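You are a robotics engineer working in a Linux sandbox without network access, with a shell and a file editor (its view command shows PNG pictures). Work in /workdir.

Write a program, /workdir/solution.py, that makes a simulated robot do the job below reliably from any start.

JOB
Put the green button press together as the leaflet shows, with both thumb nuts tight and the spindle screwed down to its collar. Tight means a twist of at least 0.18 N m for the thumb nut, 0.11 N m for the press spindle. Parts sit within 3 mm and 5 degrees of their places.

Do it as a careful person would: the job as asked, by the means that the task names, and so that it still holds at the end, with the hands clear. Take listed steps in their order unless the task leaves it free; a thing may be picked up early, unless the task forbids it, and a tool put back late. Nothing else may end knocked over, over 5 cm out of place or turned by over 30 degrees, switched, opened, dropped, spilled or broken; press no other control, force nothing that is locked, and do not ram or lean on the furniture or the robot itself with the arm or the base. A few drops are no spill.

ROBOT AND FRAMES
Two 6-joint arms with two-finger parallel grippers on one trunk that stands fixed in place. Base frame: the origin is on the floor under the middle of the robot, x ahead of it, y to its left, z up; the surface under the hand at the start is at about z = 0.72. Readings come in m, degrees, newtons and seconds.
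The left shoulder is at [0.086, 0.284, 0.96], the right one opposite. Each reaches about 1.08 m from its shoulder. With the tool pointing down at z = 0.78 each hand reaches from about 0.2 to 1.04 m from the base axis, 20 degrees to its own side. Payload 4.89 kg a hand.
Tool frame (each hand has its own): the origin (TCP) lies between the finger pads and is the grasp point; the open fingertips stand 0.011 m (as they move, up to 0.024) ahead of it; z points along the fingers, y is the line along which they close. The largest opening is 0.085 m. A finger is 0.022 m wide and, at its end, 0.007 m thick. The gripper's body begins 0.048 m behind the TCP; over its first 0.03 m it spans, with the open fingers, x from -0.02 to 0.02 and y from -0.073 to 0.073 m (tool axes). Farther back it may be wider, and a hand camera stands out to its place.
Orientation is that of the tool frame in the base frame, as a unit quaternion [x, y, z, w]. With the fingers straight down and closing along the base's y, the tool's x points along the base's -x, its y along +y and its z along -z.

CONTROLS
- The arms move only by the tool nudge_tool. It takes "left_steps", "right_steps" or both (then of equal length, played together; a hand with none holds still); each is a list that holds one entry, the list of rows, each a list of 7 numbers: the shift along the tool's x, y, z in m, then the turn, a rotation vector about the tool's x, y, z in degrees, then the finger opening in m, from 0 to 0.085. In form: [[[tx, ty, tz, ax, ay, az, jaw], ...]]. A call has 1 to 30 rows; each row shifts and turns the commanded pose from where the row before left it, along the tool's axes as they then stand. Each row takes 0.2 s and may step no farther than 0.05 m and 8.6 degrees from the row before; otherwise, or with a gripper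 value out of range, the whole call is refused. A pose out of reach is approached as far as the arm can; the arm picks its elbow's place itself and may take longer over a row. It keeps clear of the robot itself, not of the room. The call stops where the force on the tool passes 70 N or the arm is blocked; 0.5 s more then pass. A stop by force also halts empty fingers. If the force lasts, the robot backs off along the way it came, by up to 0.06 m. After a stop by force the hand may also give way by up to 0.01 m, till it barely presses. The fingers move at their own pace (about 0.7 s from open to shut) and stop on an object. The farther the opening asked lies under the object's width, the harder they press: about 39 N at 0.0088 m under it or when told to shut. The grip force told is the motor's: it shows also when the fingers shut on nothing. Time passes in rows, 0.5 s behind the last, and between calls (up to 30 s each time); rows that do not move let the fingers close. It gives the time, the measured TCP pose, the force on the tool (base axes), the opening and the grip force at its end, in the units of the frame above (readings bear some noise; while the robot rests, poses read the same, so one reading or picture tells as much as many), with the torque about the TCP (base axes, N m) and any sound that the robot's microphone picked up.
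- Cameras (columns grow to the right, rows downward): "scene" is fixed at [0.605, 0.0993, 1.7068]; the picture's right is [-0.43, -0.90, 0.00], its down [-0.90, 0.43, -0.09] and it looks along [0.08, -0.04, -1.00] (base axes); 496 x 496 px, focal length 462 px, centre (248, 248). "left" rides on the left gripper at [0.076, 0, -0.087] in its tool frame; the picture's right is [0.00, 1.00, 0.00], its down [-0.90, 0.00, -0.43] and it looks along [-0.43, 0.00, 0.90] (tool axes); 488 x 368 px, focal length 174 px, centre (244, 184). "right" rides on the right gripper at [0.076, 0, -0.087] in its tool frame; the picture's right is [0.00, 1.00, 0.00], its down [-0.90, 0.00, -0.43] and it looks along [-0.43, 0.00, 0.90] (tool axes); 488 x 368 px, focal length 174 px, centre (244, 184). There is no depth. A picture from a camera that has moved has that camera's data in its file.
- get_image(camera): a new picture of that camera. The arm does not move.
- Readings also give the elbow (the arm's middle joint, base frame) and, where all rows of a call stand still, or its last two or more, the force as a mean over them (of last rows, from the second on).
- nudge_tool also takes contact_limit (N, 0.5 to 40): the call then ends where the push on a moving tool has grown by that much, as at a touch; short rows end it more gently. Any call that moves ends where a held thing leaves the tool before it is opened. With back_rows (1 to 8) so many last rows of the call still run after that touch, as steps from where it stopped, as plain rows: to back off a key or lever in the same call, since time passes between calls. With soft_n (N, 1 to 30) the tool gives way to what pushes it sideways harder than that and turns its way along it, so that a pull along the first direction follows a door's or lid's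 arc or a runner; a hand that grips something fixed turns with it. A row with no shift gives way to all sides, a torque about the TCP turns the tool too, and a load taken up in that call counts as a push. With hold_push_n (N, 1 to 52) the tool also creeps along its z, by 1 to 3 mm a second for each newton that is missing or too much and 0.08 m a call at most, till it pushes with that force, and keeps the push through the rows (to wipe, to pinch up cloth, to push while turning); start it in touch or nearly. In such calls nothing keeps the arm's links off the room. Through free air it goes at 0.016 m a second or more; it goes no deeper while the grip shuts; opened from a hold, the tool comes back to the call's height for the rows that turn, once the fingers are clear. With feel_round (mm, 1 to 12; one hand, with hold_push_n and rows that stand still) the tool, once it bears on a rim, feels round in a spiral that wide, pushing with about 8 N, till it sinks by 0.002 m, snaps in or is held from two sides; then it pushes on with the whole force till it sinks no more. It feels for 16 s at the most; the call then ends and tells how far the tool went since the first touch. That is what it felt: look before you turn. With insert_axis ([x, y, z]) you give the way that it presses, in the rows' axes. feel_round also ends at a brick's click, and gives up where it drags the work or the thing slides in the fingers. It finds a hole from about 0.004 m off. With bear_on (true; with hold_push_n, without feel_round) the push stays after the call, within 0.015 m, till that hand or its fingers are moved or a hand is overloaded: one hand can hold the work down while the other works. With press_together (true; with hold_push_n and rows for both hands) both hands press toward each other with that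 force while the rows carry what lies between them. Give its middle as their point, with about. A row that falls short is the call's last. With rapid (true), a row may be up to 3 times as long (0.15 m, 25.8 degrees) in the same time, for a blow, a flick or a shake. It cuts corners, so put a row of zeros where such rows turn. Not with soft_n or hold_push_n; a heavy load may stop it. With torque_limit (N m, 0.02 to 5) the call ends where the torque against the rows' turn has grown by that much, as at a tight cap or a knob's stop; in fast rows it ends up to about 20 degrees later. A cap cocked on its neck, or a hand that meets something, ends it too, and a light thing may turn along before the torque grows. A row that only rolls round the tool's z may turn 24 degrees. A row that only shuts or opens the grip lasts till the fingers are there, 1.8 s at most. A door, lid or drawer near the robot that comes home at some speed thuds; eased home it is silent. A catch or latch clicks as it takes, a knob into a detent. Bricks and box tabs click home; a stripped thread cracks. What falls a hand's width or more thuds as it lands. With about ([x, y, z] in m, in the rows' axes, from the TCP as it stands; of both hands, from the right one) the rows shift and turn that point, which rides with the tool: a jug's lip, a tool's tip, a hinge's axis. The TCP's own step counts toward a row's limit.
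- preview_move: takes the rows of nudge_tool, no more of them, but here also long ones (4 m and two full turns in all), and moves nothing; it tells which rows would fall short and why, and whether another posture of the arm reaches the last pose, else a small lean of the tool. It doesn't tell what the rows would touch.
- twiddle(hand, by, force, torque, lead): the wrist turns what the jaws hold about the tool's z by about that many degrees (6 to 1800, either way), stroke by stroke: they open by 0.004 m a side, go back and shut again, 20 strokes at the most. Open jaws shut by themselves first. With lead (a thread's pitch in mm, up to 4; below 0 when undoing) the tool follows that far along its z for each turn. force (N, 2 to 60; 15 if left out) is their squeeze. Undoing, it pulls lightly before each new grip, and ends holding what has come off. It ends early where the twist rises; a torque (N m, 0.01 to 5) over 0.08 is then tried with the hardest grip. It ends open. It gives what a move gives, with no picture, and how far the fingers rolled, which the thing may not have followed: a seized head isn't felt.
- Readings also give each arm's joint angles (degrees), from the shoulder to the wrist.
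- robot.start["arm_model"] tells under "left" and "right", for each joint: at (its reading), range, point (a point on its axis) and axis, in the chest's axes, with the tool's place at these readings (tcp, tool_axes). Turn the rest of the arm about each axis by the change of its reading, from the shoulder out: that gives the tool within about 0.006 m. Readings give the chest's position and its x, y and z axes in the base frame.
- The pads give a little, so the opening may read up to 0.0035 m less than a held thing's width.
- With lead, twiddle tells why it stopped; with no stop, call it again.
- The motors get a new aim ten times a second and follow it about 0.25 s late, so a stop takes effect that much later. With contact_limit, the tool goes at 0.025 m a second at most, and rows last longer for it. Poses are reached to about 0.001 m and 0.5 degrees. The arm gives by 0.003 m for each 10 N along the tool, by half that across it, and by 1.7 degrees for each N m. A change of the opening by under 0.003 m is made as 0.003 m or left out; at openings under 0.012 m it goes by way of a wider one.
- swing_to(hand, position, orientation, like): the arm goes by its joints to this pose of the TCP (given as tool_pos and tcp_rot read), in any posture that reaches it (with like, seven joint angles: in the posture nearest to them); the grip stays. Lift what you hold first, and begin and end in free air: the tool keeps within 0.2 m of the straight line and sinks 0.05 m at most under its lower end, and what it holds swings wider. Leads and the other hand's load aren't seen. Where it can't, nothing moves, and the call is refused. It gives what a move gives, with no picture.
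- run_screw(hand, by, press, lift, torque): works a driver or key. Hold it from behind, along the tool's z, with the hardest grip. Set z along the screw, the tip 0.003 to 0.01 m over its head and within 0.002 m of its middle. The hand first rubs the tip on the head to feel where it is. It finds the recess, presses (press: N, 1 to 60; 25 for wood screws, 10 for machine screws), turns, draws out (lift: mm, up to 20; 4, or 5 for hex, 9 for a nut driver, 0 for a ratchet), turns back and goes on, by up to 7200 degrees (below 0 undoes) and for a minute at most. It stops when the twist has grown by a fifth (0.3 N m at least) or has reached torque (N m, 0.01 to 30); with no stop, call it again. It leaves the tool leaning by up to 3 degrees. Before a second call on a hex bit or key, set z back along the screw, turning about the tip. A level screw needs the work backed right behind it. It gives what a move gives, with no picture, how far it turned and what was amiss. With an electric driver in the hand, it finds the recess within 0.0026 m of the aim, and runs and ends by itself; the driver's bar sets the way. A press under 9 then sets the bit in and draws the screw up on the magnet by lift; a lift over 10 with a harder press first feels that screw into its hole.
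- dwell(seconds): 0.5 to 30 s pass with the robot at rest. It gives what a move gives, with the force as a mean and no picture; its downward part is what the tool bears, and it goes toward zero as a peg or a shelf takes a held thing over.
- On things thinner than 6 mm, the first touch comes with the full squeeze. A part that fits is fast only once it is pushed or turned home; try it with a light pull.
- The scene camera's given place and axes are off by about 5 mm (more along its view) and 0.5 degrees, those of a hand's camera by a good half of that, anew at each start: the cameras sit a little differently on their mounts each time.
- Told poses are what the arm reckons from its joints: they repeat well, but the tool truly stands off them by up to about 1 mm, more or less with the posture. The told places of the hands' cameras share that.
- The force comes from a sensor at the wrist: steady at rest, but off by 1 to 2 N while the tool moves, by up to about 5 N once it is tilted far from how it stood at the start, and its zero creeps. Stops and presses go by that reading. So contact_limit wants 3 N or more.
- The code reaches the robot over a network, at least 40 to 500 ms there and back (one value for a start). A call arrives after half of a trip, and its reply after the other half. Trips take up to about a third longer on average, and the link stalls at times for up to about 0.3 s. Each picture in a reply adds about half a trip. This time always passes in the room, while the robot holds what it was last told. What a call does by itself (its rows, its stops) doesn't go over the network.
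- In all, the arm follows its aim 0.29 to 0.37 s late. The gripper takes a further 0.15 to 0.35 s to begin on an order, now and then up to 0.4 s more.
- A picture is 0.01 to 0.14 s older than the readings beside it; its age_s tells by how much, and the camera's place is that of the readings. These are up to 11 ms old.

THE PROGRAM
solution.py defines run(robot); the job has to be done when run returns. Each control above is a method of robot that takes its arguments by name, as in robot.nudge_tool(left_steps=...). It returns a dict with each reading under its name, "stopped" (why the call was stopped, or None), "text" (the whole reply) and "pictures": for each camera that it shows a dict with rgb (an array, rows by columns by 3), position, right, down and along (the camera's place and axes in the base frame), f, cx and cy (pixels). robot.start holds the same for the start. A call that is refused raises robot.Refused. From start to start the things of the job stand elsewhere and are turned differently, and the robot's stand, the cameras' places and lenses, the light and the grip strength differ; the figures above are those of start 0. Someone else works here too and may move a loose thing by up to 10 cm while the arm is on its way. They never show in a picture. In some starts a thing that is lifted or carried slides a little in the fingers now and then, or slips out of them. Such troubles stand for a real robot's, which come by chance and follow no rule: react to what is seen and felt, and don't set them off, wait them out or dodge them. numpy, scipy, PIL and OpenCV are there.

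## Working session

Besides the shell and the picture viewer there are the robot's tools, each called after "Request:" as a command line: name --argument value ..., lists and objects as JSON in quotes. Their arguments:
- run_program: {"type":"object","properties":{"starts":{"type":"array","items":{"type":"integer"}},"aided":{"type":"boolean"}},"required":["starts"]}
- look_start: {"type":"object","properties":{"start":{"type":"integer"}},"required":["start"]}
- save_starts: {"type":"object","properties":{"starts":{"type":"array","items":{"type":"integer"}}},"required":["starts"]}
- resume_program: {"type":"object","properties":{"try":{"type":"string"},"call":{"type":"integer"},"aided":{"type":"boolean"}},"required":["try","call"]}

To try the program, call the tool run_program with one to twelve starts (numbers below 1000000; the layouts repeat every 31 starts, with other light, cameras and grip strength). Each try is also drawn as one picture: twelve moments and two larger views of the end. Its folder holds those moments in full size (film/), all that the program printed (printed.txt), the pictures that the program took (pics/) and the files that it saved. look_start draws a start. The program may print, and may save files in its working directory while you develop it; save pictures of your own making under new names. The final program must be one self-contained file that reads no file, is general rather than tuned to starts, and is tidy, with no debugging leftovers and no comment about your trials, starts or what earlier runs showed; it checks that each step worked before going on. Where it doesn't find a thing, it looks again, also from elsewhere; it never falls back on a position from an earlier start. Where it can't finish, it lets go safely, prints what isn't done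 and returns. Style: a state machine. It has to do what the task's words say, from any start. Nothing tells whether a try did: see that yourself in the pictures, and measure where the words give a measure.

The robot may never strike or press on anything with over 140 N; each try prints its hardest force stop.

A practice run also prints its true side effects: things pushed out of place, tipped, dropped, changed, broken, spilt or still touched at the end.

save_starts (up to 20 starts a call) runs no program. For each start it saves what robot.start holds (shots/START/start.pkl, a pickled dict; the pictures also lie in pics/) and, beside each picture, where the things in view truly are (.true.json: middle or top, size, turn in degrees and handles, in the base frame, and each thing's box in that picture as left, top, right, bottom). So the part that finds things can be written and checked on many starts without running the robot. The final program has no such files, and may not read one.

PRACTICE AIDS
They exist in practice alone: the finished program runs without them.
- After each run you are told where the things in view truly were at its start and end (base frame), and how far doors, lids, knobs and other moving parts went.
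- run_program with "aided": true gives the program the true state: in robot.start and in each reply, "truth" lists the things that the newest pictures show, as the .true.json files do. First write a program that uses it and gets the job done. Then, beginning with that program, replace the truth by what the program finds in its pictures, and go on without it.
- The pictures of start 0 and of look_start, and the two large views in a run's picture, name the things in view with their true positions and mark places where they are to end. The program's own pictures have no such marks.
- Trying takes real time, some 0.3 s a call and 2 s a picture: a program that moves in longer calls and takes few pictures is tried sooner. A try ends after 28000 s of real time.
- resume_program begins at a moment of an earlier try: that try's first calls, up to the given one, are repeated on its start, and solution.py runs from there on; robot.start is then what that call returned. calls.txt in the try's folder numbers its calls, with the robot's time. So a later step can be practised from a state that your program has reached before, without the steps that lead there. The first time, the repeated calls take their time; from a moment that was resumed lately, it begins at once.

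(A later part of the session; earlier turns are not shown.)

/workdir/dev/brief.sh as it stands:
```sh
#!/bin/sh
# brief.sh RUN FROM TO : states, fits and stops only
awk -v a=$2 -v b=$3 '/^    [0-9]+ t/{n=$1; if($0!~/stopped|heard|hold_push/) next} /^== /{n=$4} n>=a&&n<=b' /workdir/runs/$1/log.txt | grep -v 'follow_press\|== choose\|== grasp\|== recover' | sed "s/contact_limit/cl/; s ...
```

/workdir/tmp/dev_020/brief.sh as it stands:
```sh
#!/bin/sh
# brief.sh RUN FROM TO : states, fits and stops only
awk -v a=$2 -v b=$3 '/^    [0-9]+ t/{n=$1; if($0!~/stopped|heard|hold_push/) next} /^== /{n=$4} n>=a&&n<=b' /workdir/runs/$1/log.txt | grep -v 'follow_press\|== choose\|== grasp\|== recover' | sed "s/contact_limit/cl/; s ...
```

Request:
run_program --starts '[223,229,231,233,235,238,241,242,244,246,261,276]'

```text
start 223: the program ran to its end; ended at 1085 s after 432 calls; force stops 0; side effects: none; picture: runs/025_start223/film.png
truly, at the start (base frame, m): lower die middle [0.684, -0.118, 0.737], turned 21.0 degrees; die ring middle [0.644, 0.05, 0.731], turned -63.0 degrees; die spring middle [0.627, 0.222, 0.746], turned 63.0 degrees; die spring middle [0.732, 0.272, 0.746], turned 85.0 degrees; ram plate middle [0.754, 0.148, 0.726], turned -164.0 degrees; upper die middle [0.946, -0.149, 0.737], turned -119.0 degrees; press bridge middle [0.905, 0.193, 0.73], turned -70.0 degrees; thumb nut middle [0.613, -0.073, 0.727], turned 126.0 degrees; thumb nut middle [0.801, -0.199, 0.727], turned -104.0 degrees; press spindle middle [0.901, 0.014, 0.736], turned 133.0 degrees; press base middle [0.785, -0.025, 0.788], turned -90.0 degrees; large flower button middle [0.705, -0.419, 0.724], turned 106.0 degrees; spindle block middle [0.875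, -0.155, 0.74], turned -90.0 degrees
truly, at the end (base frame, m): lower die middle [0.786, -0.026, 0.749], turned 40.0 degrees; die ring middle [0.786, -0.026, 0.767], turned -84.0 degrees; die spring middle [0.785, -0.086, 0.768], turned 29.0 degrees; die spring middle [0.785, 0.035, 0.768], turned 65.0 degrees; ram plate middle [0.785, -0.024, 0.8], turned 90.0 degrees; upper die middle [0.786, -0.024, 0.799], turned -93.0 degrees; press bridge middle [0.786, -0.024, 0.842], turned -90.0 degrees; thumb nut middle [0.785, 0.035, 0.855], turned -110.0 degrees; thumb nut middle [0.785, -0.085, 0.855], turned 29.0 degrees; press spindle middle [0.786, -0.024, 0.856], turned 138.0 degrees; brooch back middle [0.69, -0.54, 0.735], turned -95.0 degrees; large flower button middle [0.705, -0.419, 0.724], turned 106.0 degrees; brooch back middle [0.69, -0.605, 0.735], turned 4.0 degrees
Setback: something is in the way of the press bridge.
The press is put together.

start 229: the program ran to its end; ended at 997 s after 407 calls; force stops 0; side effects: none; picture: runs/025_start229/film.png
truly, at the start (base frame, m): lower die middle [0.598, -0.184, 0.737], turned 139.0 degrees; die ring middle [0.752, -0.268, 0.731], turned -77.0 degrees; die spring middle [0.669, 0.197, 0.746], turned 93.0 degrees; die spring middle [0.727, 0.196, 0.746], turned 89.0 degrees; ram plate middle [0.864, 0.108, 0.726], turned -54.0 degrees; upper die middle [0.937, -0.374, 0.737], turned -31.0 degrees; press bridge middle [0.738, 0.045, 0.73], turned 91.0 degrees; thumb nut middle [0.685, -0.371, 0.727], turned 121.0 degrees; thumb nut middle [0.923, -0.092, 0.727], turned -102.0 degrees; press spindle middle [0.88, -0.227, 0.736], turned 156.0 degrees; large flower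 button middle [0.755, -0.469, 0.724], turned 106.0 degrees; press base middle [0.835, -0.075, 0.788], turned -90.0 degrees; large flower button middle [0.839, -0.471, 0.724], turned -125.0 degrees; spindle block middle [0.932, -0.205, 0.74], turned -89.0 degrees
truly, at the end (base frame, m): die ring middle [0.835, -0.075, 0.767], turned -41.0 degrees; die spring middle [0.835, -0.135, 0.768], turned 77.0 degrees; die spring middle [0.834, -0.016, 0.768], turned 84.0 degrees; ram plate middle [0.834, -0.075, 0.8], turned -90.0 degrees; upper die middle [0.834, -0.075, 0.799], turned 4.0 degrees; press bridge middle [0.835, -0.075, 0.842], turned 90.0 degrees; thumb nut middle [0.835, -0.015, 0.855], turned -101.0 degrees; thumb nut middle [0.835, -0.135, 0.855], turned -61.0 degrees; press spindle middle [0.835, -0.075, 0.856], turned -139.0 degrees; large flower button middle [0.755, -0.469, 0.724], turned 106.0 degrees
Setback: the jaws missed the lower die.
The press is put together.

start 231: the program ran to its end; ended at 991 s after 330 calls; force stops 0; side effects: none; picture: runs/025_start231/film.png
truly, at the start (base frame, m): lower die middle [0.877, -0.01, 0.737], turned 18.0 degrees; die ring middle [0.95, -0.279, 0.731], turned 156.0 degrees; die spring middle [0.652, 0.018, 0.746], turned -57.0 degrees; die spring middle [0.585, 0.243, 0.746], turned -98.0 degrees; ram plate middle [0.66, 0.14, 0.726], turned -109.0 degrees; upper die middle [0.71, -0.34, 0.737], turned 48.0 degrees; press bridge middle [0.788, 0.182, 0.73], turned 50.0 degrees; thumb nut middle [0.675, -0.046, 0.727], turned 41.0 degrees; thumb nut middle [0.901, -0.081, 0.727], turned -165.0 degrees; press spindle middle [0.754, -0.188, 0.736], turned -90.0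 degrees; large flower button middle [0.705, -0.419, 0.724], turned 106.0 degrees; press base middle [0.785, -0.025, 0.788], turned -90.0 degrees
truly, at the end (base frame, m): lower die middle [0.873, 0.028, 0.738], turned -2.0 degrees; die ring middle [0.95, -0.279, 0.731], turned 156.0 degrees; die spring middle [0.652, 0.018, 0.746], turned -57.0 degrees; die spring middle [0.585, 0.243, 0.746], turned -98.0 degrees; ram plate middle [0.66, 0.14, 0.726], turned -109.0 degrees; upper die middle [0.71, -0.34, 0.737], turned 48.0 degrees; press bridge middle [0.788, 0.182, 0.73], turned 50.0 degrees; thumb nut middle [0.675, -0.046, 0.727], turned 41.0 degrees; thumb nut middle [0.901, -0.081, 0.727], turned -165.0 degrees; press spindle middle [0.754, -0.188, 0.736], turned -90.0 degrees; brooch back middle [0.69, -0.54, 0.735], turned -95.0 degrees; large flower button middle [0.705, -0.419, 0.724], turned 106.0 degrees; brooch back middle [0.69, -0.605, 0.735], turned 4.0 degrees
Setback: the lower die slipped out of the fingers.
Setback: the lower die is not home yet.
Setback: something is in the way of the lower die.
Setback: the lower die is missing.
Setback: the lower die is missing.
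Setback: the lower die is not home yet.
Setback: something is in the way of the lower die.
Setback: the lower die is missing.
Setback: the lower die is missing.
Not done: lower die, die ring, die spring, die spring, ram plate, upper die, press bridge, thumb nut, thumb nut, press spindle

start 233: the program ran to its end; ended at 1048 s after 439 calls; force stops 0; side effects: none; picture: runs/025_start233/film.png
truly, at the start (base frame, m): lower die middle [0.801, -0.247, 0.737], turned 110.0 degrees; die ring middle [0.692, -0.097, 0.731], turned -120.0 degrees; die spring middle [0.621, 0.032, 0.746], turned 58.0 degrees; die spring middle [0.85, 0.103, 0.746], turned -82.0 degrees; ram plate middle [0.738, 0.235, 0.726], turned -171.0 degrees; upper die middle [0.72, -0.276, 0.737], turned -126.0 degrees; press bridge middle [0.742, 0.136, 0.73], turned -153.0 degrees; thumb nut middle [0.878, -0.254, 0.727], turned 17.0 degrees; thumb nut middle [0.957, -0.258, 0.727], turned 52.0 degrees; press spindle middle [0.924, -0.18, 0.736], turned -137.0 degrees; press base middle [0.785, -0.025, 0.788], turned -90.0 degrees; large flower button middle [0.705, -0.419, 0.724], turned 106.0 degrees; spindle block middle [0.875, -0.155, 0.74], turned -90.0 degrees
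truly, at the end (base frame, m): lower die middle [0.786, -0.025, 0.749], turned 143.0 degrees; die ring middle [0.786, -0.025, 0.767], turned -99.0 degrees; die spring middle [0.786, 0.035, 0.768], turned 68.0 degrees; die spring middle [0.785, -0.085, 0.768], turned -99.0 degrees; ram plate middle [0.785, -0.025, 0.8], turned 90.0 degrees; upper die middle [0.786, -0.025, 0.799], turned 158.0 degrees; press bridge middle [0.786, -0.025, 0.842], turned 90.0 degrees; thumb nut middle [0.785, -0.085, 0.855], turned 142.0 degrees; thumb nut middle [0.785, 0.035, 0.855], turned -175.0 degrees; press spindle middle [0.786, -0.025, 0.856], turned -150.0 degrees; brooch back middle [0.69, -0.54, 0.735], turned -95.0 degrees; large flower button middle [0.705, -0.419, 0.724], turned 106.0 degrees; brooch back middle [0.69, -0.605, 0.735], turned 4.0 degrees
Setback: the upper die slipped out of the fingers.
The press is put together.

start 235: the program ran to its end; ended at 994 s after 389 calls; force stops 0; side effects: none; picture: runs/025_start235/film.png
truly, at the start (base frame, m): lower die middle [0.795, -0.171, 0.737], turned -39.0 degrees; die ring middle [0.788, -0.282, 0.731], turned 91.0 degrees; die spring middle [0.67, 0.217, 0.746], turned 5.0 degrees; die spring middle [0.741, 0.107, 0.746], turned 38.0 degrees; ram plate middle [0.582, 0.167, 0.726], turned -80.0 degrees; upper die middle [0.675, 0.085, 0.737], turned -117.0 degrees; press bridge middle [0.828, 0.184, 0.73], turned -84.0 degrees; thumb nut middle [0.909, -0.049, 0.727], turned 87.0 degrees; thumb nut middle [0.902, 0.027, 0.727], turned 109.0 degrees; press spindle middle [0.629, -0.163, 0.736], turned -117.0 degrees; large flower button middle [0.705, -0.419, 0.724],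 turned 106.0 degrees; large flower button middle [0.789, -0.421, 0.724], turned -125.0 degrees; spindle block middle [0.875, -0.155, 0.74], turned -90.0 degrees; press base middle [0.785, -0.025, 0.788], turned -90.0 degrees
truly, at the end (base frame, m): lower die middle [0.784, -0.025, 0.749], turned -24.0 degrees; die ring middle [0.785, -0.024, 0.767], turned 127.0 degrees; die spring middle [0.785, 0.035, 0.768], turned -9.0 degrees; die spring middle [0.785, -0.085, 0.768], turned 29.0 degrees; ram plate middle [0.785, -0.025, 0.8], turned -90.0 degrees; upper die middle [0.786, -0.025, 0.799], turned -132.0 degrees; press bridge middle [0.784, -0.025, 0.842], turned -90.0 degrees; thumb nut middle [0.785, -0.085, 0.855], turned 175.0 degrees; thumb nut middle [0.785, 0.035, 0.855], turned -128.0 degrees; press spindle middle [0.784, -0.025, 0.856], turned 156.0 degrees; brooch back middle [0.69, -0.54, 0.735], turned -95.0 degrees; large flower button middle [0.705, -0.419, 0.724], turned 106.0 degrees; brooch back middle [0.69, -0.605, 0.735], turned 4.0 degrees
The press is put together.

start 238: the program ran to its end; ended at 1019 s after 393 calls; force stops 0; side effects: none; picture: runs/025_start238/film.png
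truly, at the start (base frame, m): lower die middle [0.696, -0.164, 0.737], turned 96.0 degrees; die ring middle [0.797, -0.28, 0.731], turned 7.0 degrees; die spring middle [0.767, 0.228, 0.746], turned 64.0 degrees; die spring middle [0.637, -0.036, 0.746], turned -12.0 degrees; ram plate middle [0.704, 0.21, 0.726], turned 86.0 degrees; upper die middle [0.823, -0.112, 0.737], turned 128.0 degrees; press bridge middle [0.865, 0.216, 0.73], turned -54.0 degrees; thumb nut middle [0.87, -0.272, 0.727], turned -64.0 degrees; thumb nut middle [0.973, 0.082, 0.727], turned -103.0 degrees; press spindle middle [0.78, -0.202, 0.736], turned -71.0 degrees; brooch back middle [0.74, -0.555, 0.735], turned 4.0 degrees; brooch back middle [0.74, -0.62, 0.735], turned 103.0 degrees; brooch back middle [0.74, -0.49, 0.735], turned -95.0 degrees
truly, at the end (base frame, m): lower die middle [0.834, 0.025, 0.749], turned 111.0 degrees; die ring middle [0.834, 0.026, 0.767], turned 43.0 degrees; die spring middle [0.834, -0.035, 0.768], turned 42.0 degrees; die spring middle [0.835, 0.085, 0.768], turned -2.0 degrees; ram plate middle [0.834, 0.025, 0.8], turned 90.0 degrees; upper die middle [0.835, 0.026, 0.799], turned 112.0 degrees; press bridge middle [0.834, 0.024, 0.842], turned -90.0 degrees; thumb nut middle [0.835, 0.085, 0.855], turned 83.0 degrees; thumb nut middle [0.835, -0.035, 0.855], turned 16.0 degrees; press spindle middle [0.834, 0.024, 0.856], turned -156.0 degrees; brooch back middle [0.74, -0.49, 0.735], turned -95.0 degrees; brooch back middle [0.74, -0.555, 0.735], turned 4.0 degrees
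The press is put together.

start 241: the program ran to its end; ended at 708 s after 249 calls; force stops 0; side effects: none; picture: runs/025_start241/film.png
truly, at the start (base frame, m): lower die middle [0.934, 0.005, 0.737], turned -173.0 degrees; die ring middle [0.936, -0.283, 0.731], turned 10.0 degrees; die spring middle [0.871, 0.303, 0.746], turned -75.0 degrees; die spring middle [0.899, 0.111, 0.746], turned -96.0 degrees; ram plate middle [0.733, 0.248, 0.726], turned 86.0 degrees; upper die middle [0.77, -0.113, 0.737], turned 52.0 degrees; press bridge middle [0.661, 0.068, 0.73], turned -68.0 degrees; thumb nut middle [0.885, 0.058, 0.727], turned -12.0 degrees; thumb nut middle [0.693, -0.114, 0.727], turned -151.0 degrees; press spindle middle [0.844, -0.219, 0.736], turned -101.0 degrees; large flower button middle [0.705, -0.369, 0.724], turned 106.0 degrees; large flower button middle [0.789, -0.371, 0.724], turned -125.0 degrees; spindle block middle [0.875, -0.105, 0.74], turned -90.0 degrees; press base middle [0.785, 0.025, 0.788], turned -90.0 degrees; brooch back middle [0.69, -0.49, 0.735], turned -95.0 degrees; large flower button middle [0.876, -0.37, 0.724], turned 4.0 degrees
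truly, at the end (base frame, m): lower die middle [0.787, 0.026, 0.755], turned -166.0 degrees; die ring middle [0.936, -0.283, 0.731], turned 10.0 degrees; die spring middle [0.871, 0.303, 0.746], turned -75.0 degrees; die spring middle [0.899, 0.111, 0.746], turned -96.0 degrees; ram plate middle [0.733, 0.248, 0.726], turned 86.0 degrees; upper die middle [0.77, -0.113, 0.737], turned 52.0 degrees; press bridge middle [0.661, 0.068, 0.73], turned -68.0 degrees; thumb nut middle [0.885, 0.058, 0.727], turned -12.0 degrees; thumb nut middle [0.693, -0.114, 0.727], turned -151.0 degrees; press spindle middle [0.844, -0.219, 0.736], turned -101.0 degrees; brooch back middle [0.69, -0.49, 0.735], turned -95.0 degrees; brooch back middle [0.69, -0.555, 0.735], turned 4.0 degrees; large flower button middle [0.705, -0.369, 0.724], turned 106.0 degrees; brooch back middle [0.69, -0.62, 0.735], turned 103.0 degrees
Setback: the lower die slipped out of the fingers.
Setback: the lower die is missing.
Setback: the lower die is missing.
Setback: the lower die is missing.
Not done: lower die, die ring, die spring, die spring, ram plate, upper die, press bridge, thumb nut, thumb nut, press spindle

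start 242: the program ran to its end; ended at 992 s after 405 calls; force stops 0; side effects: none; picture: runs/025_start242/film.png
truly, at the start (base frame, m): lower die middle [0.519, 0.151, 0.737], turned 105.0 degrees; die ring middle [0.675, 0.01, 0.731], turned 121.0 degrees; die spring middle [0.678, 0.162, 0.746], turned -47.0 degrees; die spring middle [0.659, 0.374, 0.746], turned -21.0 degrees; ram plate middle [0.767, 0.279, 0.726], turned -96.0 degrees; upper die middle [0.737, -0.108, 0.737], turned 169.0 degrees; press bridge middle [0.871, 0.292, 0.73], turned 113.0 degrees; thumb nut middle [0.617, 0.199, 0.727], turned 21.0 degrees; thumb nut middle [0.727, -0.225, 0.727], turned -108.0 degrees; press spindle middle [0.894, -0.184, 0.736], turned -157.0 degrees; press base middle [0.785, 0.075, 0.788], turned -90.0 degrees; large flower button middle [0.705, -0.319, 0.724], turned 106.0 degrees
truly, at the end (base frame, m): lower die middle [0.785, 0.075, 0.749], turned 87.0 degrees; die ring middle [0.785, 0.075, 0.767], turned 115.0 degrees; die spring middle [0.785, 0.014, 0.768], turned -55.0 degrees; die spring middle [0.786, 0.134, 0.768], turned -53.0 degrees; ram plate middle [0.785, 0.074, 0.8], turned 90.0 degrees; upper die middle [0.785, 0.074, 0.799], turned -174.0 degrees; press bridge middle [0.786, 0.074, 0.842], turned 90.0 degrees; thumb nut middle [0.785, 0.134, 0.855], turned 142.0 degrees; thumb nut middle [0.785, 0.014, 0.855], turned 30.0 degrees; press spindle middle [0.786, 0.074, 0.856], turned -144.0 degrees; brooch back middle [0.69, -0.44, 0.735], turned -95.0 degrees; brooch back middle [0.69, -0.505, 0.735], turned 4.0 degrees; brooch back middle [0.69, -0.57, 0.735], turned 103.0 degrees; large flower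 button middle [0.705, -0.319, 0.724], turned 106.0 degrees
The press is put together.

start 244: the program ran to its end; ended at 1218 s after 487 calls; force stops 0; side effects: none; picture: runs/025_start244/film.png
truly, at the start (base frame, m): lower die middle [0.755, -0.312, 0.737], turned -43.0 degrees; die ring middle [0.96, -0.334, 0.731], turned -121.0 degrees; die spring middle [0.593, -0.02, 0.746], turned -154.0 degrees; die spring middle [0.711, 0.094, 0.746], turned 163.0 degrees; ram plate middle [0.602, 0.2, 0.726], turned -1.0 degrees; upper die middle [0.639, 0.075, 0.737], turned 63.0 degrees; press bridge middle [0.872, 0.195, 0.73], turned -85.0 degrees; thumb nut middle [0.682, -0.102, 0.727], turned -170.0 degrees; thumb nut middle [0.896, -0.087, 0.727], turned -154.0 degrees; press spindle middle [0.688, -0.189, 0.736], turned -7.0 degrees; large flower button middle [0.705, -0.419, 0.724], turned 106.0 degrees; press base middle [0.785, -0.025, 0.788], turned -90.0 degrees; spindle block middle [0.875, -0.155, 0.74], turned -90.0 degrees; large flower button middle [0.789, -0.421, 0.724], turned -125.0 degrees; brooch back middle [0.69, -0.54, 0.735], turned -95.0 degrees
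truly, at the end (base frame, m): lower die middle [0.785, -0.026, 0.749], turned -10.0 degrees; die ring middle [0.786, -0.026, 0.767], turned -85.0 degrees; die spring middle [0.785, 0.034, 0.768], turned -144.0 degrees; die spring middle [0.785, -0.086, 0.768], turned 152.0 degrees; ram plate middle [0.786, -0.026, 0.8], turned -90.0 degrees; upper die middle [0.786, -0.027, 0.799], turned 50.0 degrees; press bridge middle [0.785, -0.025, 0.842], turned -90.0 degrees; thumb nut middle [0.785, 0.035, 0.855], turned -46.0 degrees; thumb nut middle [0.785, -0.085, 0.855], turned -78.0 degrees; press spindle middle [0.785, -0.025, 0.856], turned -168.0 degrees; brooch back middle [0.69, -0.54, 0.735], turned -95.0 degrees; large flower button middle [0.705, -0.419, 0.724], turned 106.0 degrees; brooch back middle [0.69, -0.605, 0.735], turned 4.0 degrees
Setback: the lower die is missing.
Setback: the ram plate is not where it was.
Setback: the press spindle has shifted in the fingers.
The press is put together.

start 246: the program ran to its end; ended at 1412 s after 493 calls; force stops 0; side effects: none; picture: runs/025_start246/film.png
truly, at the start (base frame, m): lower die middle [0.733, -0.235, 0.737], turned 58.0 degrees; die ring middle [0.76, -0.157, 0.731], turned -8.0 degrees; die spring middle [0.906, 0.142, 0.746], turned 130.0 degrees; die spring middle [0.663, 0.15, 0.746], turned 69.0 degrees; ram plate middle [0.903, 0.003, 0.726], turned 100.0 degrees; upper die middle [0.803, -0.299, 0.737], turned -107.0 degrees; press bridge middle [0.803, 0.204, 0.73], turned -99.0 degrees; thumb nut middle [0.566, -0.278, 0.727], turned 124.0 degrees; thumb nut middle [0.654, -0.267, 0.727], turned -81.0 degrees; press spindle middle [0.624, -0.027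, 0.736], turned -110.0 degrees; large flower button middle [0.705, -0.419, 0.724], turned 106.0 degrees; large flower button middle [0.789, -0.421, 0.724], turned -125.0 degrees; brooch back middle [0.69, -0.54, 0.735], turned -95.0 degrees; large flower button middle [0.876, -0.42, 0.724], turned 4.0 degrees; spindle block middle [0.875, -0.155, 0.74], turned -90.0 degrees; brooch back middle [0.69, -0.605, 0.735], turned 4.0 degrees
truly, at the end (base frame, m): lower die middle [0.785, -0.025, 0.749], turned 92.0 degrees; die ring middle [0.785, -0.024, 0.767], turned -2.0 degrees; die spring middle [0.785, -0.085, 0.768], turned 106.0 degrees; die spring middle [0.785, 0.035, 0.768], turned 62.0 degrees; ram plate middle [0.784, -0.026, 0.8], turned 90.0 degrees; upper die middle [0.785, -0.026, 0.799], turned 75.0 degrees; press bridge middle [0.784, -0.025, 0.842], turned 90.0 degrees; thumb nut middle [0.785, 0.035, 0.855], turned -84.0 degrees; thumb nut middle [0.785, -0.085, 0.855], turned 58.0 degrees; press spindle middle [0.784, -0.025, 0.856], turned 149.0 degrees; brooch back middle [0.69, -0.54, 0.735], turned -95.0 degrees; large flower button middle [0.705, -0.419, 0.724], turned 106.0 degrees; brooch back middle [0.69, -0.605, 0.735], turned 4.0 degrees
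Setback: the upper die slipped out of the fingers.
Setback: something is in the way of the upper die.
Setback: something is in the way of the upper die.
The press is put together.

start 261: the program ran to its end; ended at 1035 s after 427 calls; force stops 0; side effects: none; picture: runs/025_start261/film.png
truly, at the start (base frame, m): lower die middle [0.694, 0.098, 0.737], turned -151.0 degrees; die ring middle [0.762, -0.179, 0.731], turned 33.0 degrees; die spring middle [0.815, -0.138, 0.746], turned 81.0 degrees; die spring middle [0.552, 0.112, 0.746], turned -92.0 degrees; ram plate middle [0.782, 0.222, 0.726], turned 81.0 degrees; upper die middle [0.974, -0.154, 0.737], turned 42.0 degrees; press bridge middle [0.605, -0.013, 0.73], turned 150.0 degrees; thumb nut middle [0.974, -0.049, 0.727], turned 29.0 degrees; thumb nut middle [0.747, -0.069, 0.727], turned -3.0 degrees; press spindle middle [0.856, -0.224, 0.736], turned 176.0 degrees; press base middle [0.856, 0.043, 0.788], turned -45.0 degrees; press leaflet middle [1.061, 0.242, 0.853], turned -46.0 degrees
truly, at the end (base frame, m): lower die middle [0.856, 0.042, 0.749], turned -151.0 degrees; die ring middle [0.856, 0.042, 0.767], turned 17.0 degrees; die spring middle [0.814, 0.085, 0.768], turned 98.0 degrees; die spring middle [0.898, 0.0, 0.768], turned -84.0 degrees; ram plate middle [0.855, 0.042, 0.8], turned -45.0 degrees; upper die middle [0.855, 0.041, 0.799], turned 27.0 degrees; press bridge middle [0.856, 0.043, 0.842], turned 135.0 degrees; thumb nut middle [0.898, 0.0, 0.855], turned 118.0 degrees; thumb nut middle [0.813, 0.085, 0.855], turned 125.0 degrees; press spindle middle [1.1, -0.247, 0.735], turned 28.0 degrees
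Setback: the press spindle is not where it was.
Setback: the jaws missed the press spindle.
Setback: no hand can take the press spindle where it lies.
Setback: no hand can take the press spindle where it lies.
Setback: no hand can take the press spindle where it lies.
Setback: no hand can take the press spindle where it lies.
Not done: press spindle

start 276: the program ran to its end; ended at 1410 s after 613 calls; force stops 0; side effects: none; picture: runs/025_start276/film.png
truly, at the start (base frame, m): lower die middle [0.79, -0.247, 0.737], turned 41.0 degrees; die ring middle [1.032, -0.01, 0.731], turned 46.0 degrees; die spring middle [0.749, 0.032, 0.746], turned 44.0 degrees; die spring middle [0.737, 0.088, 0.746], turned 97.0 degrees; ram plate middle [0.825, 0.029, 0.726], turned -73.0 degrees; upper die middle [0.925, -0.153, 0.737], turned -16.0 degrees; press bridge middle [0.846, 0.266, 0.73], turned -152.0 degrees; thumb nut middle [0.821, -0.165, 0.727], turned -169.0 degrees; thumb nut middle [0.866, -0.103, 0.727], turned 89.0 degrees; press spindle middle [0.689, -0.097, 0.736], turned 137.0 degrees; large flower button middle [0.855, -0.369, 0.724], turned 106.0 degrees; brooch back middle [0.84, -0.49, 0.735], turned -95.0 degrees; brooch back middle [0.84, -0.555, 0.735], turned 4.0 degrees; large flower button middle [0.939, -0.371, 0.724], turned -125.0 degrees; brooch back middle [0.84, -0.62, 0.735], turned 103.0 degrees; brooch jig middle [0.927, -0.555, 0.728], turned -90.0 degrees
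truly, at the end (base frame, m): lower die middle [0.931, 0.027, 0.749], turned 28.0 degrees; die ring middle [0.931, 0.027, 0.767], turned 8.0 degrees; die spring middle [0.935, -0.032, 0.768], turned 43.0 degrees; die spring middle [0.929, 0.087, 0.768], turned 93.0 degrees; ram plate middle [0.932, 0.027, 0.8], turned -87.0 degrees; upper die middle [0.931, 0.026, 0.799], turned -28.0 degrees; press bridge middle [0.931, 0.027, 0.842], turned 93.0 degrees; thumb nut middle [0.929, 0.088, 0.855], turned 99.0 degrees; thumb nut middle [0.934, -0.032, 0.855], turned -149.0 degrees; press spindle middle [0.931, 0.027, 0.856], turned -166.0 degrees
Setback: the thumb nut slipped out of the fingers.
Setback: the thumb nut slipped out of the fingers.
Setback: the thumb nut is missing.
Setback: the thumb nut slipped out of the fingers.
The press is put together.
```

```bash
cd /workdir; dev/brief.sh 025_start241 0 140 200 | head -120
```

```text
== find_base 0 step 0
fit[tried] press base m0.75 at(781 23 787) d(0 0 0) r(0 -0 -0)
fit[tried] press base m0.75 at(781 23 787) d(0 0 0) r(0 -0 0)
fit[tried] press base m0.75 at(781 23 787) d(0 0 0) r(0 -0 -0)
fit[tried] press base m0.75 at(781 23 787) d(-0 -0 0) r(0 -0 -0)
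fit[tried] press base m0.32 at(777 2 787) d(-0 0 0) r(-0 -0 0)
fit[tried] press base m0.16 at(661 63 787) d(-0 -0 0) r(0 0 0)
fit[tried] press base m0.34 at(778 40 787) d(-0 -0 0) r(0 -0 -0)
fit[tried] press base m0.20 at(688 3 787) d(-0 -0 0) r(0 -0 -0)
fit[tried] press base m0.29 at(1012 -18 787) d(-0 -0 -0) r(0 -0 0)
fit[tried] press base m0.18 at(689 66 787) d(-0 0 0) r(0 -0 0)
fit[tried] press base m0.75 at(781 23 787) d(0 0 0) r(0 -0 -0)
search 2 leaflet:0.61(971 80 720)
== survey 4 step 0
fit[survey] press base m0.77 at(785 24 787) d(0 -0 0) r(0 -0 -0)
search 2 leaflet:0.68(975 81 720) leaflet:0.52(974 -480 720)
search 11 thumb nut:0.84(885 57 727) spindle block:0.81(875 -105 740) ram plate:0.75(733 247 726) upper die:0.74(769 -113 736) thumb nut:0.73(693 -114 727) die ring:0.72(937 -283 730) die spring:0.72(
== approach 22 step 0 tilt 0 direct True w34 lean 40/40 cost 3.2
fit[approach] lower die m0.51 at(934 4 736) d(0 0 0) r(-0 -0 -0)
== carry 29 step 0
32 t92 l 5  p(775 24 912) F(-1 -0 0) w0 row 5: the held thing left the tool heard: thud
!!  carry Trouble('the lower die slipped out of the fingers')
== check 34 step 0
fit[propped] lower die m0.21 at(786 25 748) d(0 0 -0) r(3 -10 -0)
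fit[propped] lower die m0.26 at(783 25 749) d(-0 1 1) r(2 -6 0)
== look_near 44 step 0
fit[take_stock] thumb nut m0.87 at(885 57 727) d(-0 0 -0) r(-0 -0 -0)
fit[take_stock] ram plate m0.81 at(734 247 726) d(0 -0 -0) r(-0 0 -0)
fit[take_stock] upper die m0.79 at(769 -113 736) d(-0 0 -0) r(-0 0 -0)
fit[take_stock] thumb nut m0.75 at(693 -114 727) d(0 -0 -0) r(0 -0 -0)
fit[take_stock] die spring m0.74 at(899 110 746) d(-0 -0 0) r(0 -0 0)
fit[take_stock] press bridge m0.73 at(661 67 730) d(0 -0 -0) r(-0 0 -0)
fit[take_stock] spindle block m0.85 at(875 -105 740) d(0 0 0) r(-0 -0 0)
strays lower die 0.22(782 25 758)t180
== examine 51 step 0
fit[examine] lower die m0.22 at(783 24 758) d(0 -0 -0) r(0 -0 0)
fit[propped] lower die m0.25 at(785 25 750) d(2 0 -8) r(-1 -13 0)
== seek 58 step 0
fit[take_stock] thumb nut m0.86 at(885 57 727) d(0 0 -0) r(0 0 0)
fit[take_stock] ram plate m0.78 at(733 247 726) d(-0 0 -0) r(0 -0 0)
fit[take_stock] upper die m0.80 at(769 -113 736) d(-0 -0 -0) r(-0 0 -0)
fit[take_stock] thumb nut m0.70 at(693 -114 727) d(-0 0 0) r(0 -0 -0)
fit[take_stock] die ring m0.78 at(936 -284 730) d(-0 -0 0) r(-0 -0 0)
fit[take_stock] die spring m0.80 at(899 110 746) d(0 0 0) r(-0 -0 0)
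fit[take_stock] press bridge m0.76 at(661 67 730) d(-0 0 -0) r(-0 0 0)
fit[take_stock] die spring m0.71 at(871 302 746) d(-0 0 -0) r(0 0 0)
fit[take_stock] press spindle m0.37 at(843 -220 735) d(-0 0 0) r(0 -0 0)
fit[take_stock] spindle block m0.78 at(875 -105 740) d(0 -0 0) r(-0 -0 -0)
strays lower die 0.24(782 23 758)t180 0.20(787 -371 737)t90 0.20(866 -367 736)t180 0.18(698 -363 736)t180
fit[propped] lower die m0.32 at(782 25 745) d(0 0 -2) r(6 -0 -0)
== examine 103 step 0
fit[examine] lower die m0.21 at(783 25 758) d(1 1 -0) r(0 -0 -0)
fit[propped] lower die m0.23 at(784 24 756) d(0 -0 -2) r(3 -12 0)
== examine 109 step 0
fit[examine] lower die m0.12 at(786 -370 737) d(-0 0 0) r(-0 -0 -6)
fit[propped] lower die m0.22 at(784 -365 739) d(-0 -0 2) r(-1 -2 0)
== examine 116 step 0
fit[examine] lower die m0.11 at(866 -366 736) d(0 0 -0) r(0 0 -0)
fit[propped] lower die m0.17 at(870 -361 737) d(0 -0 1) r(-1 -6 -0)
== examine 123 step 0
fit[examine] lower die m0.15 at(698 -365 736) d(0 -1 -0) r(0 -0 -0)
fit[propped] lower die m0.19 at(711 -369 735) d(0 0 -2) r(-0 1 2)
== seek 130 step 0
```

```bash
cd /workdir && dev/brief.sh 025_start231 0 200 200 | head -150; cat tmp/v.py
```

```text
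== find_base 0 step 0
fit[tried] press base m0.79 at(784 -24 787) d(-0 -0 0) r(-0 -0 -0)
fit[tried] press base m0.79 at(784 -24 787) d(-0 -0 0) r(-0 -0 0)
fit[tried] press base m0.79 at(784 -24 787) d(0 0 0) r(-0 -0 -0)
fit[tried] press base m0.33 at(1049 170 787) d(0 -0 -0) r(0 0 -0)
fit[tried] press base m0.31 at(785 2 787) d(0 -0 0) r(0 -0 -0)
fit[tried] press base m0.27 at(784 -63 787) d(0 0 0) r(0 -0 0)
fit[tried] press base m0.33 at(1011 -164 787) d(-0 -0 0) r(-0 0 -0)
fit[tried] press base m0.33 at(782 -40 787) d(0 0 0) r(-0 -0 0)
fit[tried] press base m0.43 at(1072 259 787) d(-0 0 -0) r(-0 -0 -0)
fit[tried] press base m0.32 at(1060 169 787) d(-0 0 -0) r(0 -0 -0)
fit[tried] press base m0.79 at(784 -24 787) d(0 -0 0) r(-0 -0 0)
search 2 leaflet:0.77(979 7 720)
== survey 4 step 0
fit[survey] press base m0.79 at(785 -24 787) d(0 -0 -0) r(0 -0 0)
search 2 leaflet:0.75(980 5 720)
search 11 thumb nut:0.84(900 -80 727) spindle block:0.82(875 -154 740) press bridge:0.82(788 182 730) ram plate:0.79(660 140 726) thumb nut:0.76(675 -45 727) die ring:0.75(950 -277 730) upper die:0.73
== approach 22 step 0 tilt 0 direct True w34 lean 8/8 cost 1.1
fit[approach] lower die m0.62 at(877 -8 736) d(0 0 0) r(0 -0 0)
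28 t79 r 4  p(876 -8 817) F(-0 -0 -0) w0 row 4: the held thing left the tool
!!  grasp Trouble('the lower die slipped out of the fingers')
== check 30 step 0
fit[propped] lower die m0.74 at(785 -24 730) d(0 -0 -18) r(5 -4 0)
== approach 34 step 0 tilt 7 direct True w34 lean 6/4 cost 2.1
fit[approach] lower die m0.59 at(785 -20 730) d(0 3 0) r(-0 -0 -1)
39 t131 l 6 {'cl': 8} p(784 -24 766) F(0 0 0) w47 row 6 touch
!!  grasp Trouble('something is in the way of the lower die')
== check 41 step 0
fit[propped] lower die m0.00 at(785 -25 748) d(0 0 0) r(0 0 0)
fit[propped] lower die m0.00 at(784 -24 748) d(0 0 0) r(0 0 0)
== look_near 51 step 0
fit[take_stock] thumb nut m0.87 at(900 -80 727) d(0 0 0) r(0 0 0)
fit[take_stock] press bridge m0.74 at(788 182 730) d(-0 0 -0) r(0 -0 0)
fit[take_stock] thumb nut m0.70 at(675 -45 727) d(0 -0 -0) r(0 -0 -0)
fit[take_stock] spindle block m0.85 at(875 -154 740) d(0 -0 0) r(-0 -0 -0)
strays lower die 0.20(869 30 736)t0
== examine 58 step 0
fit[examine] lower die m0.17 at(870 30 736) d(1 0 0) r(-0 0 -0)
fit[propped] lower die m0.19 at(870 28 732) d(-2 -2 -4) r(-8 -0 0)
== seek 65 step 0
fit[take_stock] thumb nut m0.87 at(900 -80 727) d(-0 0 0) r(0 0 0)
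fit[take_stock] press bridge m0.82 at(788 182 730) d(-0 0 0) r(0 -0 -0)
fit[take_stock] ram plate m0.82 at(660 140 726) d(-0 0 -0) r(0 -0 -0)
fit[take_stock] thumb nut m0.70 at(675 -45 727) d(0 0 -0) r(-0 -0 -0)
fit[take_stock] die ring m0.79 at(950 -278 730) d(-0 -0 0) r(-0 -0 -0)
fit[take_stock] upper die m0.79 at(710 -339 736) d(0 -0 -0) r(0 0 -0)
fit[take_stock] die spring m0.74 at(652 18 746) d(-0 0 0) r(-0 -0 -0)
fit[take_stock] die spring m0.73 at(584 242 746) d(-0 0 -0) r(0 -0 -0)
fit[take_stock] press spindle m0.47 at(753 -188 735) d(0 0 0) r(0 0 0)
fit[take_stock] spindle block m0.82 at(875 -154 740) d(-0 0 0) r(-0 -0 -0)
strays lower die 0.23(784 -415 737)t90 0.22(699 -414 736)t180 0.21(865 -416 736)t180 0.19(863 31 737)t90
fit[propped] lower die m0.58 at(785 -27 726) d(0 -2 -22) r(-9 -2 -0)
== check 110 step 0
fit[propped] lower die m0.00 at(786 -25 748) d(0 0 0) r(0 0 0)
fit[propped] lower die m0.00 at(784 -25 748) d(0 0 0) r(0 0 0)
== look_near 120 step 0
fit[take_stock] thumb nut m0.80 at(900 -80 727) d(-0 -0 -0) r(0 -0 0)
fit[take_stock] ram plate m0.71 at(660 140 726) d(0 -0 0) r(0 0 -0)
fit[take_stock] thumb nut m0.75 at(675 -45 727) d(-0 0 -0) r(0 -0 -0)
fit[take_stock] die spring m0.69 at(652 18 746) d(0 0 0) r(0 0 0)
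fit[take_stock] press spindle m0.55 at(753 -188 735) d(-0 -0 0) r(0 0 -2)
fit[take_stock] spindle block m0.82 at(874 -154 740) d(-0 0 0) r(-0 -0 0)
strays lower die 0.20(863 31 737)t90
== examine 127 step 0
fit[examine] lower die m0.24 at(864 31 737) d(1 0 0) r(0 -0 -0)
fit[propped] lower die m0.33 at(866 31 736) d(1 0 -0) r(2 -6 -6)
== seek 134 step 0
fit[take_stock] thumb nut m0.86 at(900 -80 727) d(0 -0 0) r(0 0 0)
fit[take_stock] press bridge m0.83 at(788 182 730) d(0 -0 -0) r(-0 0 -0)
fit[take_stock] ram plate m0.80 at(660 140 726) d(-0 0 -0) r(0 -0 0)
fit[take_stock] thumb nut m0.72 at(675 -45 727) d(0 -0 -0) r(-0 -0 -0)
fit[take_stock] die ring m0.76 at(950 -278 730) d(0 0 -0) r(0 -0 0)
fit[take_stock] upper die m0.79 at(710 -339 736) d(-0 0 -0) r(-0 0 -0)
fit[take_stock] die spring m0.74 at(652 18 746) d(-0 -0 -0) r(0 0 0)
fit[take_stock] die spring m0.69 at(584 242 746) d(0 -0 0) r(0 -0 -0)
fit[take_stock] press spindle m0.47 at(753 -188 735) d(0 0 0) r(0 -0 2)
fit[take_stock] spindle block m0.83 at(875 -154 740) d(0 -0 0) r(-0 -0 -0)
strays lower die 0.25(699 -414 736)t180 0.20(793 -418 737)t90 0.18(869 -411 736)t180 0.18(864 28 737)t90
fit[propped] lower die m0.57 at(786 -27 726) d(0 -2 -21) r(-8 -4 -0)
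== check 179 step 0
fit[propped] lower die m0.75 at(785 -24 730) d(-0 -0 -18) r(6 -2 -0)
== approach 183 step 0 tilt 7 direct True w34 lean 4/6 cost 2.0
fit[approach] lower die m0.51 at(785 -20 730) d(-0 3 0) r(-0 -0 -0)
189 t586 l 6 {'cl': 8} p(784 -25 765) F(0 -0 1) w47 row 6 touch
!!  grasp Trouble('something is in the way of the lower die')
== check 191 step 0
fit[propped] lower die m0.00 at(785 -25 748) d(0 0 0) r(0 0 0)
fit[propped] lower die m0.00 at(784 -24 748) d(0 0 0) r(0 0 0)
# v.py RUN x,y,z half scale n1 n2 ... : crops of pictures with known things drawn
exec(open('/workdir/dev/lib.py').read())
L=load(sys.argv[1]); c=np.array(eval(sys.argv[2]))/1000; h=int(sys.argv[3]); sc=float(sys.argv[4]); C=calls(L); ims=[]
ns=[]
for a in sys.argv[5:]:
    lo,_,hi=a.partition('-'); ns+=[n for n in range(int(lo),int(hi or lo)+1) if C[n][0]=='get_image']
for n in ns:
    v=view_at(L,n); im=draw(v,things(state_at(L,n)),sc,(c,h)); cv2.putText(im,str(n),(2,14),0,0.5,(0,0,255),1); ims.append(im)
tile(ims,min(len(ims),1400//(2*h)))
```

```bash
cd /workdir && python3 tmp/v.py 025_start241 786,25,750 110 4 35-58 && cat dev/lib.py
```

```text
import pickle, json, glob, time, os, sys
for _p in sorted(glob.glob('/workdir/dev/p[0-9]_*.py')):
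    exec(compile(open(_p).read(), _p, 'exec'))
np.set_printoptions(precision=2, suppress=True, linewidth=180)
def mkview(d, side, mount):
    tool=Pose(d[side+'_tool_pos'], Rotation.from_quat(d[side+'_tcp_rot']).as_matrix())
    return View(d['pictures'][side], mount, tool, d[side+'_width'])
def draw(view, things, scale=2, crop=None, mask=False, gain=1.0):
    im=cv2.resize(np.clip(view.rgb[:,:,::-1]*gain,0,255).astype(np.uint8),None,fx=scale,fy=scale,interpolation=cv2.INTER_CUBIC)
    if mask:
        m=cv2.resize(view.open,None,fx=scale,fy=scale,interpolation=cv2.INTER_NEAREST)
        cs,_=cv2.findContours(m,cv2.RETR_LIST,cv2.CHAIN_APPROX_NONE); cv2.drawContours(im,cs,-1,(255,255,0),1)
    for t in things:
        P,_,w=t.shape.edges(t.pose.inverse()(view.camera.p))
        P=t.pose(P); px=view.project(P)[0]
        for p,ok in zip(px,view.shows(px)):
            if ok: cv2.circle(im,tuple(int(v) for v in ((p+0.5)*scale-0.5).round()),1,(255,0,255),-1)
    if crop is not None:
        c,h=crop; u,v=((view.project(np.array([c]))[0][0])*scale).astype(int)
        im=cv2.copyMakeBorder(im,h,h,h,h,0); u=int(np.clip(u,0,im.shape[1]-2*h)); v=int(np.clip(v,0,im.shape[0]-2*h)); im=im[v:v+2*h,u:u+2*h]
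    return im
def tile(ims,n,path='/workdir/tmp/m.png'):
    ims=list(ims)
    while len(ims)%n: ims.append(np.zeros_like(ims[0]))
    cv2.imwrite(path,np.vstack([np.hstack(ims[i:i+n]) for i in range(0,len(ims),n)]))
def load(run):
    f=open(f'/workdir/runs/{run}/log.pkl','rb'); out=[]
    while True:
        try: e=pickle.load(f)
        except (EOFError,pickle.UnpicklingError): return out
        for p in e[2].get('pictures',{}).values():
            if np.ndim(p['rgb'])<3: p['rgb']=cv2.imdecode(p['rgb'],1)
        out.append(e)
def views_of(L, mounts):
    return [mkview(d,kw['camera'],mounts[kw['camera']]) for n,kw,d in L if n=='get_image']
def truth_of(s):
    T={}
    for k in (s%31,s%31+31):
      for h in ('scene','left','right'):
        p=f'/workdir/shots/{k}/pics/000_{h}.true.json'
        if os.path.exists(p):
            for t in json.load(open(p))['things']: T[(t['name'],round(t['centre'][0],2),round(t['centre'][1],2))]=t
    return list(T.values())
def state_at(L,n):
    return [d for a,b,d in L if a=='state' and d['n']<=n][-1]
def calls(L): return [e for e in L if e[0]!='state']
SH={s.name:s for s in [BASE,BLOCK,LEAFLET,LOWER_DIE,RING,SPRING,RAM,UPPER_DIE,BRIDGE,NUT,SPINDLE]}
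def things(st): return [Thing(SH[n],Pose(p,R),m) for n,p,R,m in st['things']]
def view_at(L,n):
    st=state_at(L,n); c=calls(L)[n]; side=c[1]['camera']; m=Mount(); m.correct(st['mounts'][side=='right'])
    return mkview(c[2],side,m)
```

View /workdir/tmp/m.png

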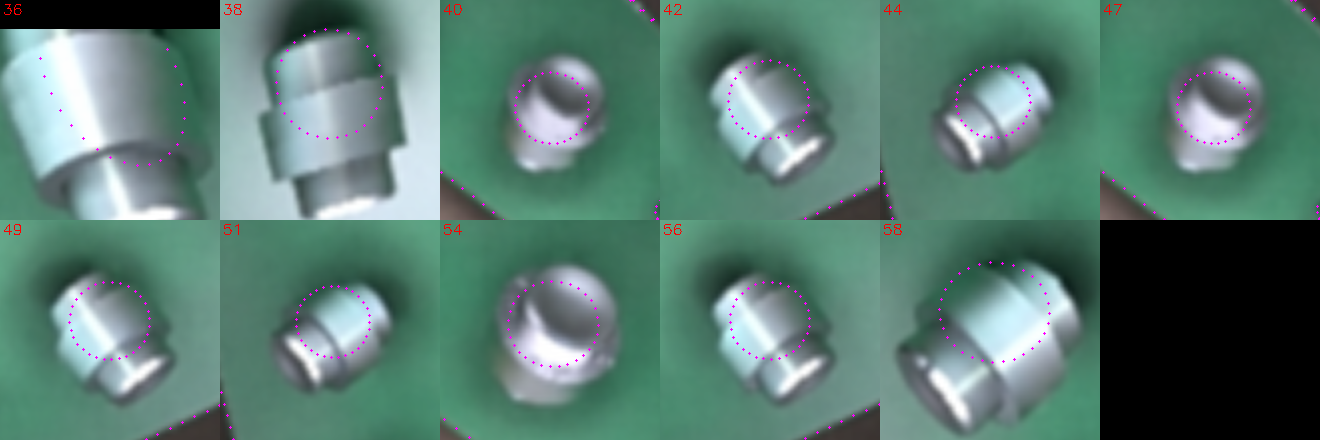

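```bash
cd /workdir && python3 tmp/v.py 025_start231 873,28,738 140 4 52-65 121-134
```

```text
(no output)
```

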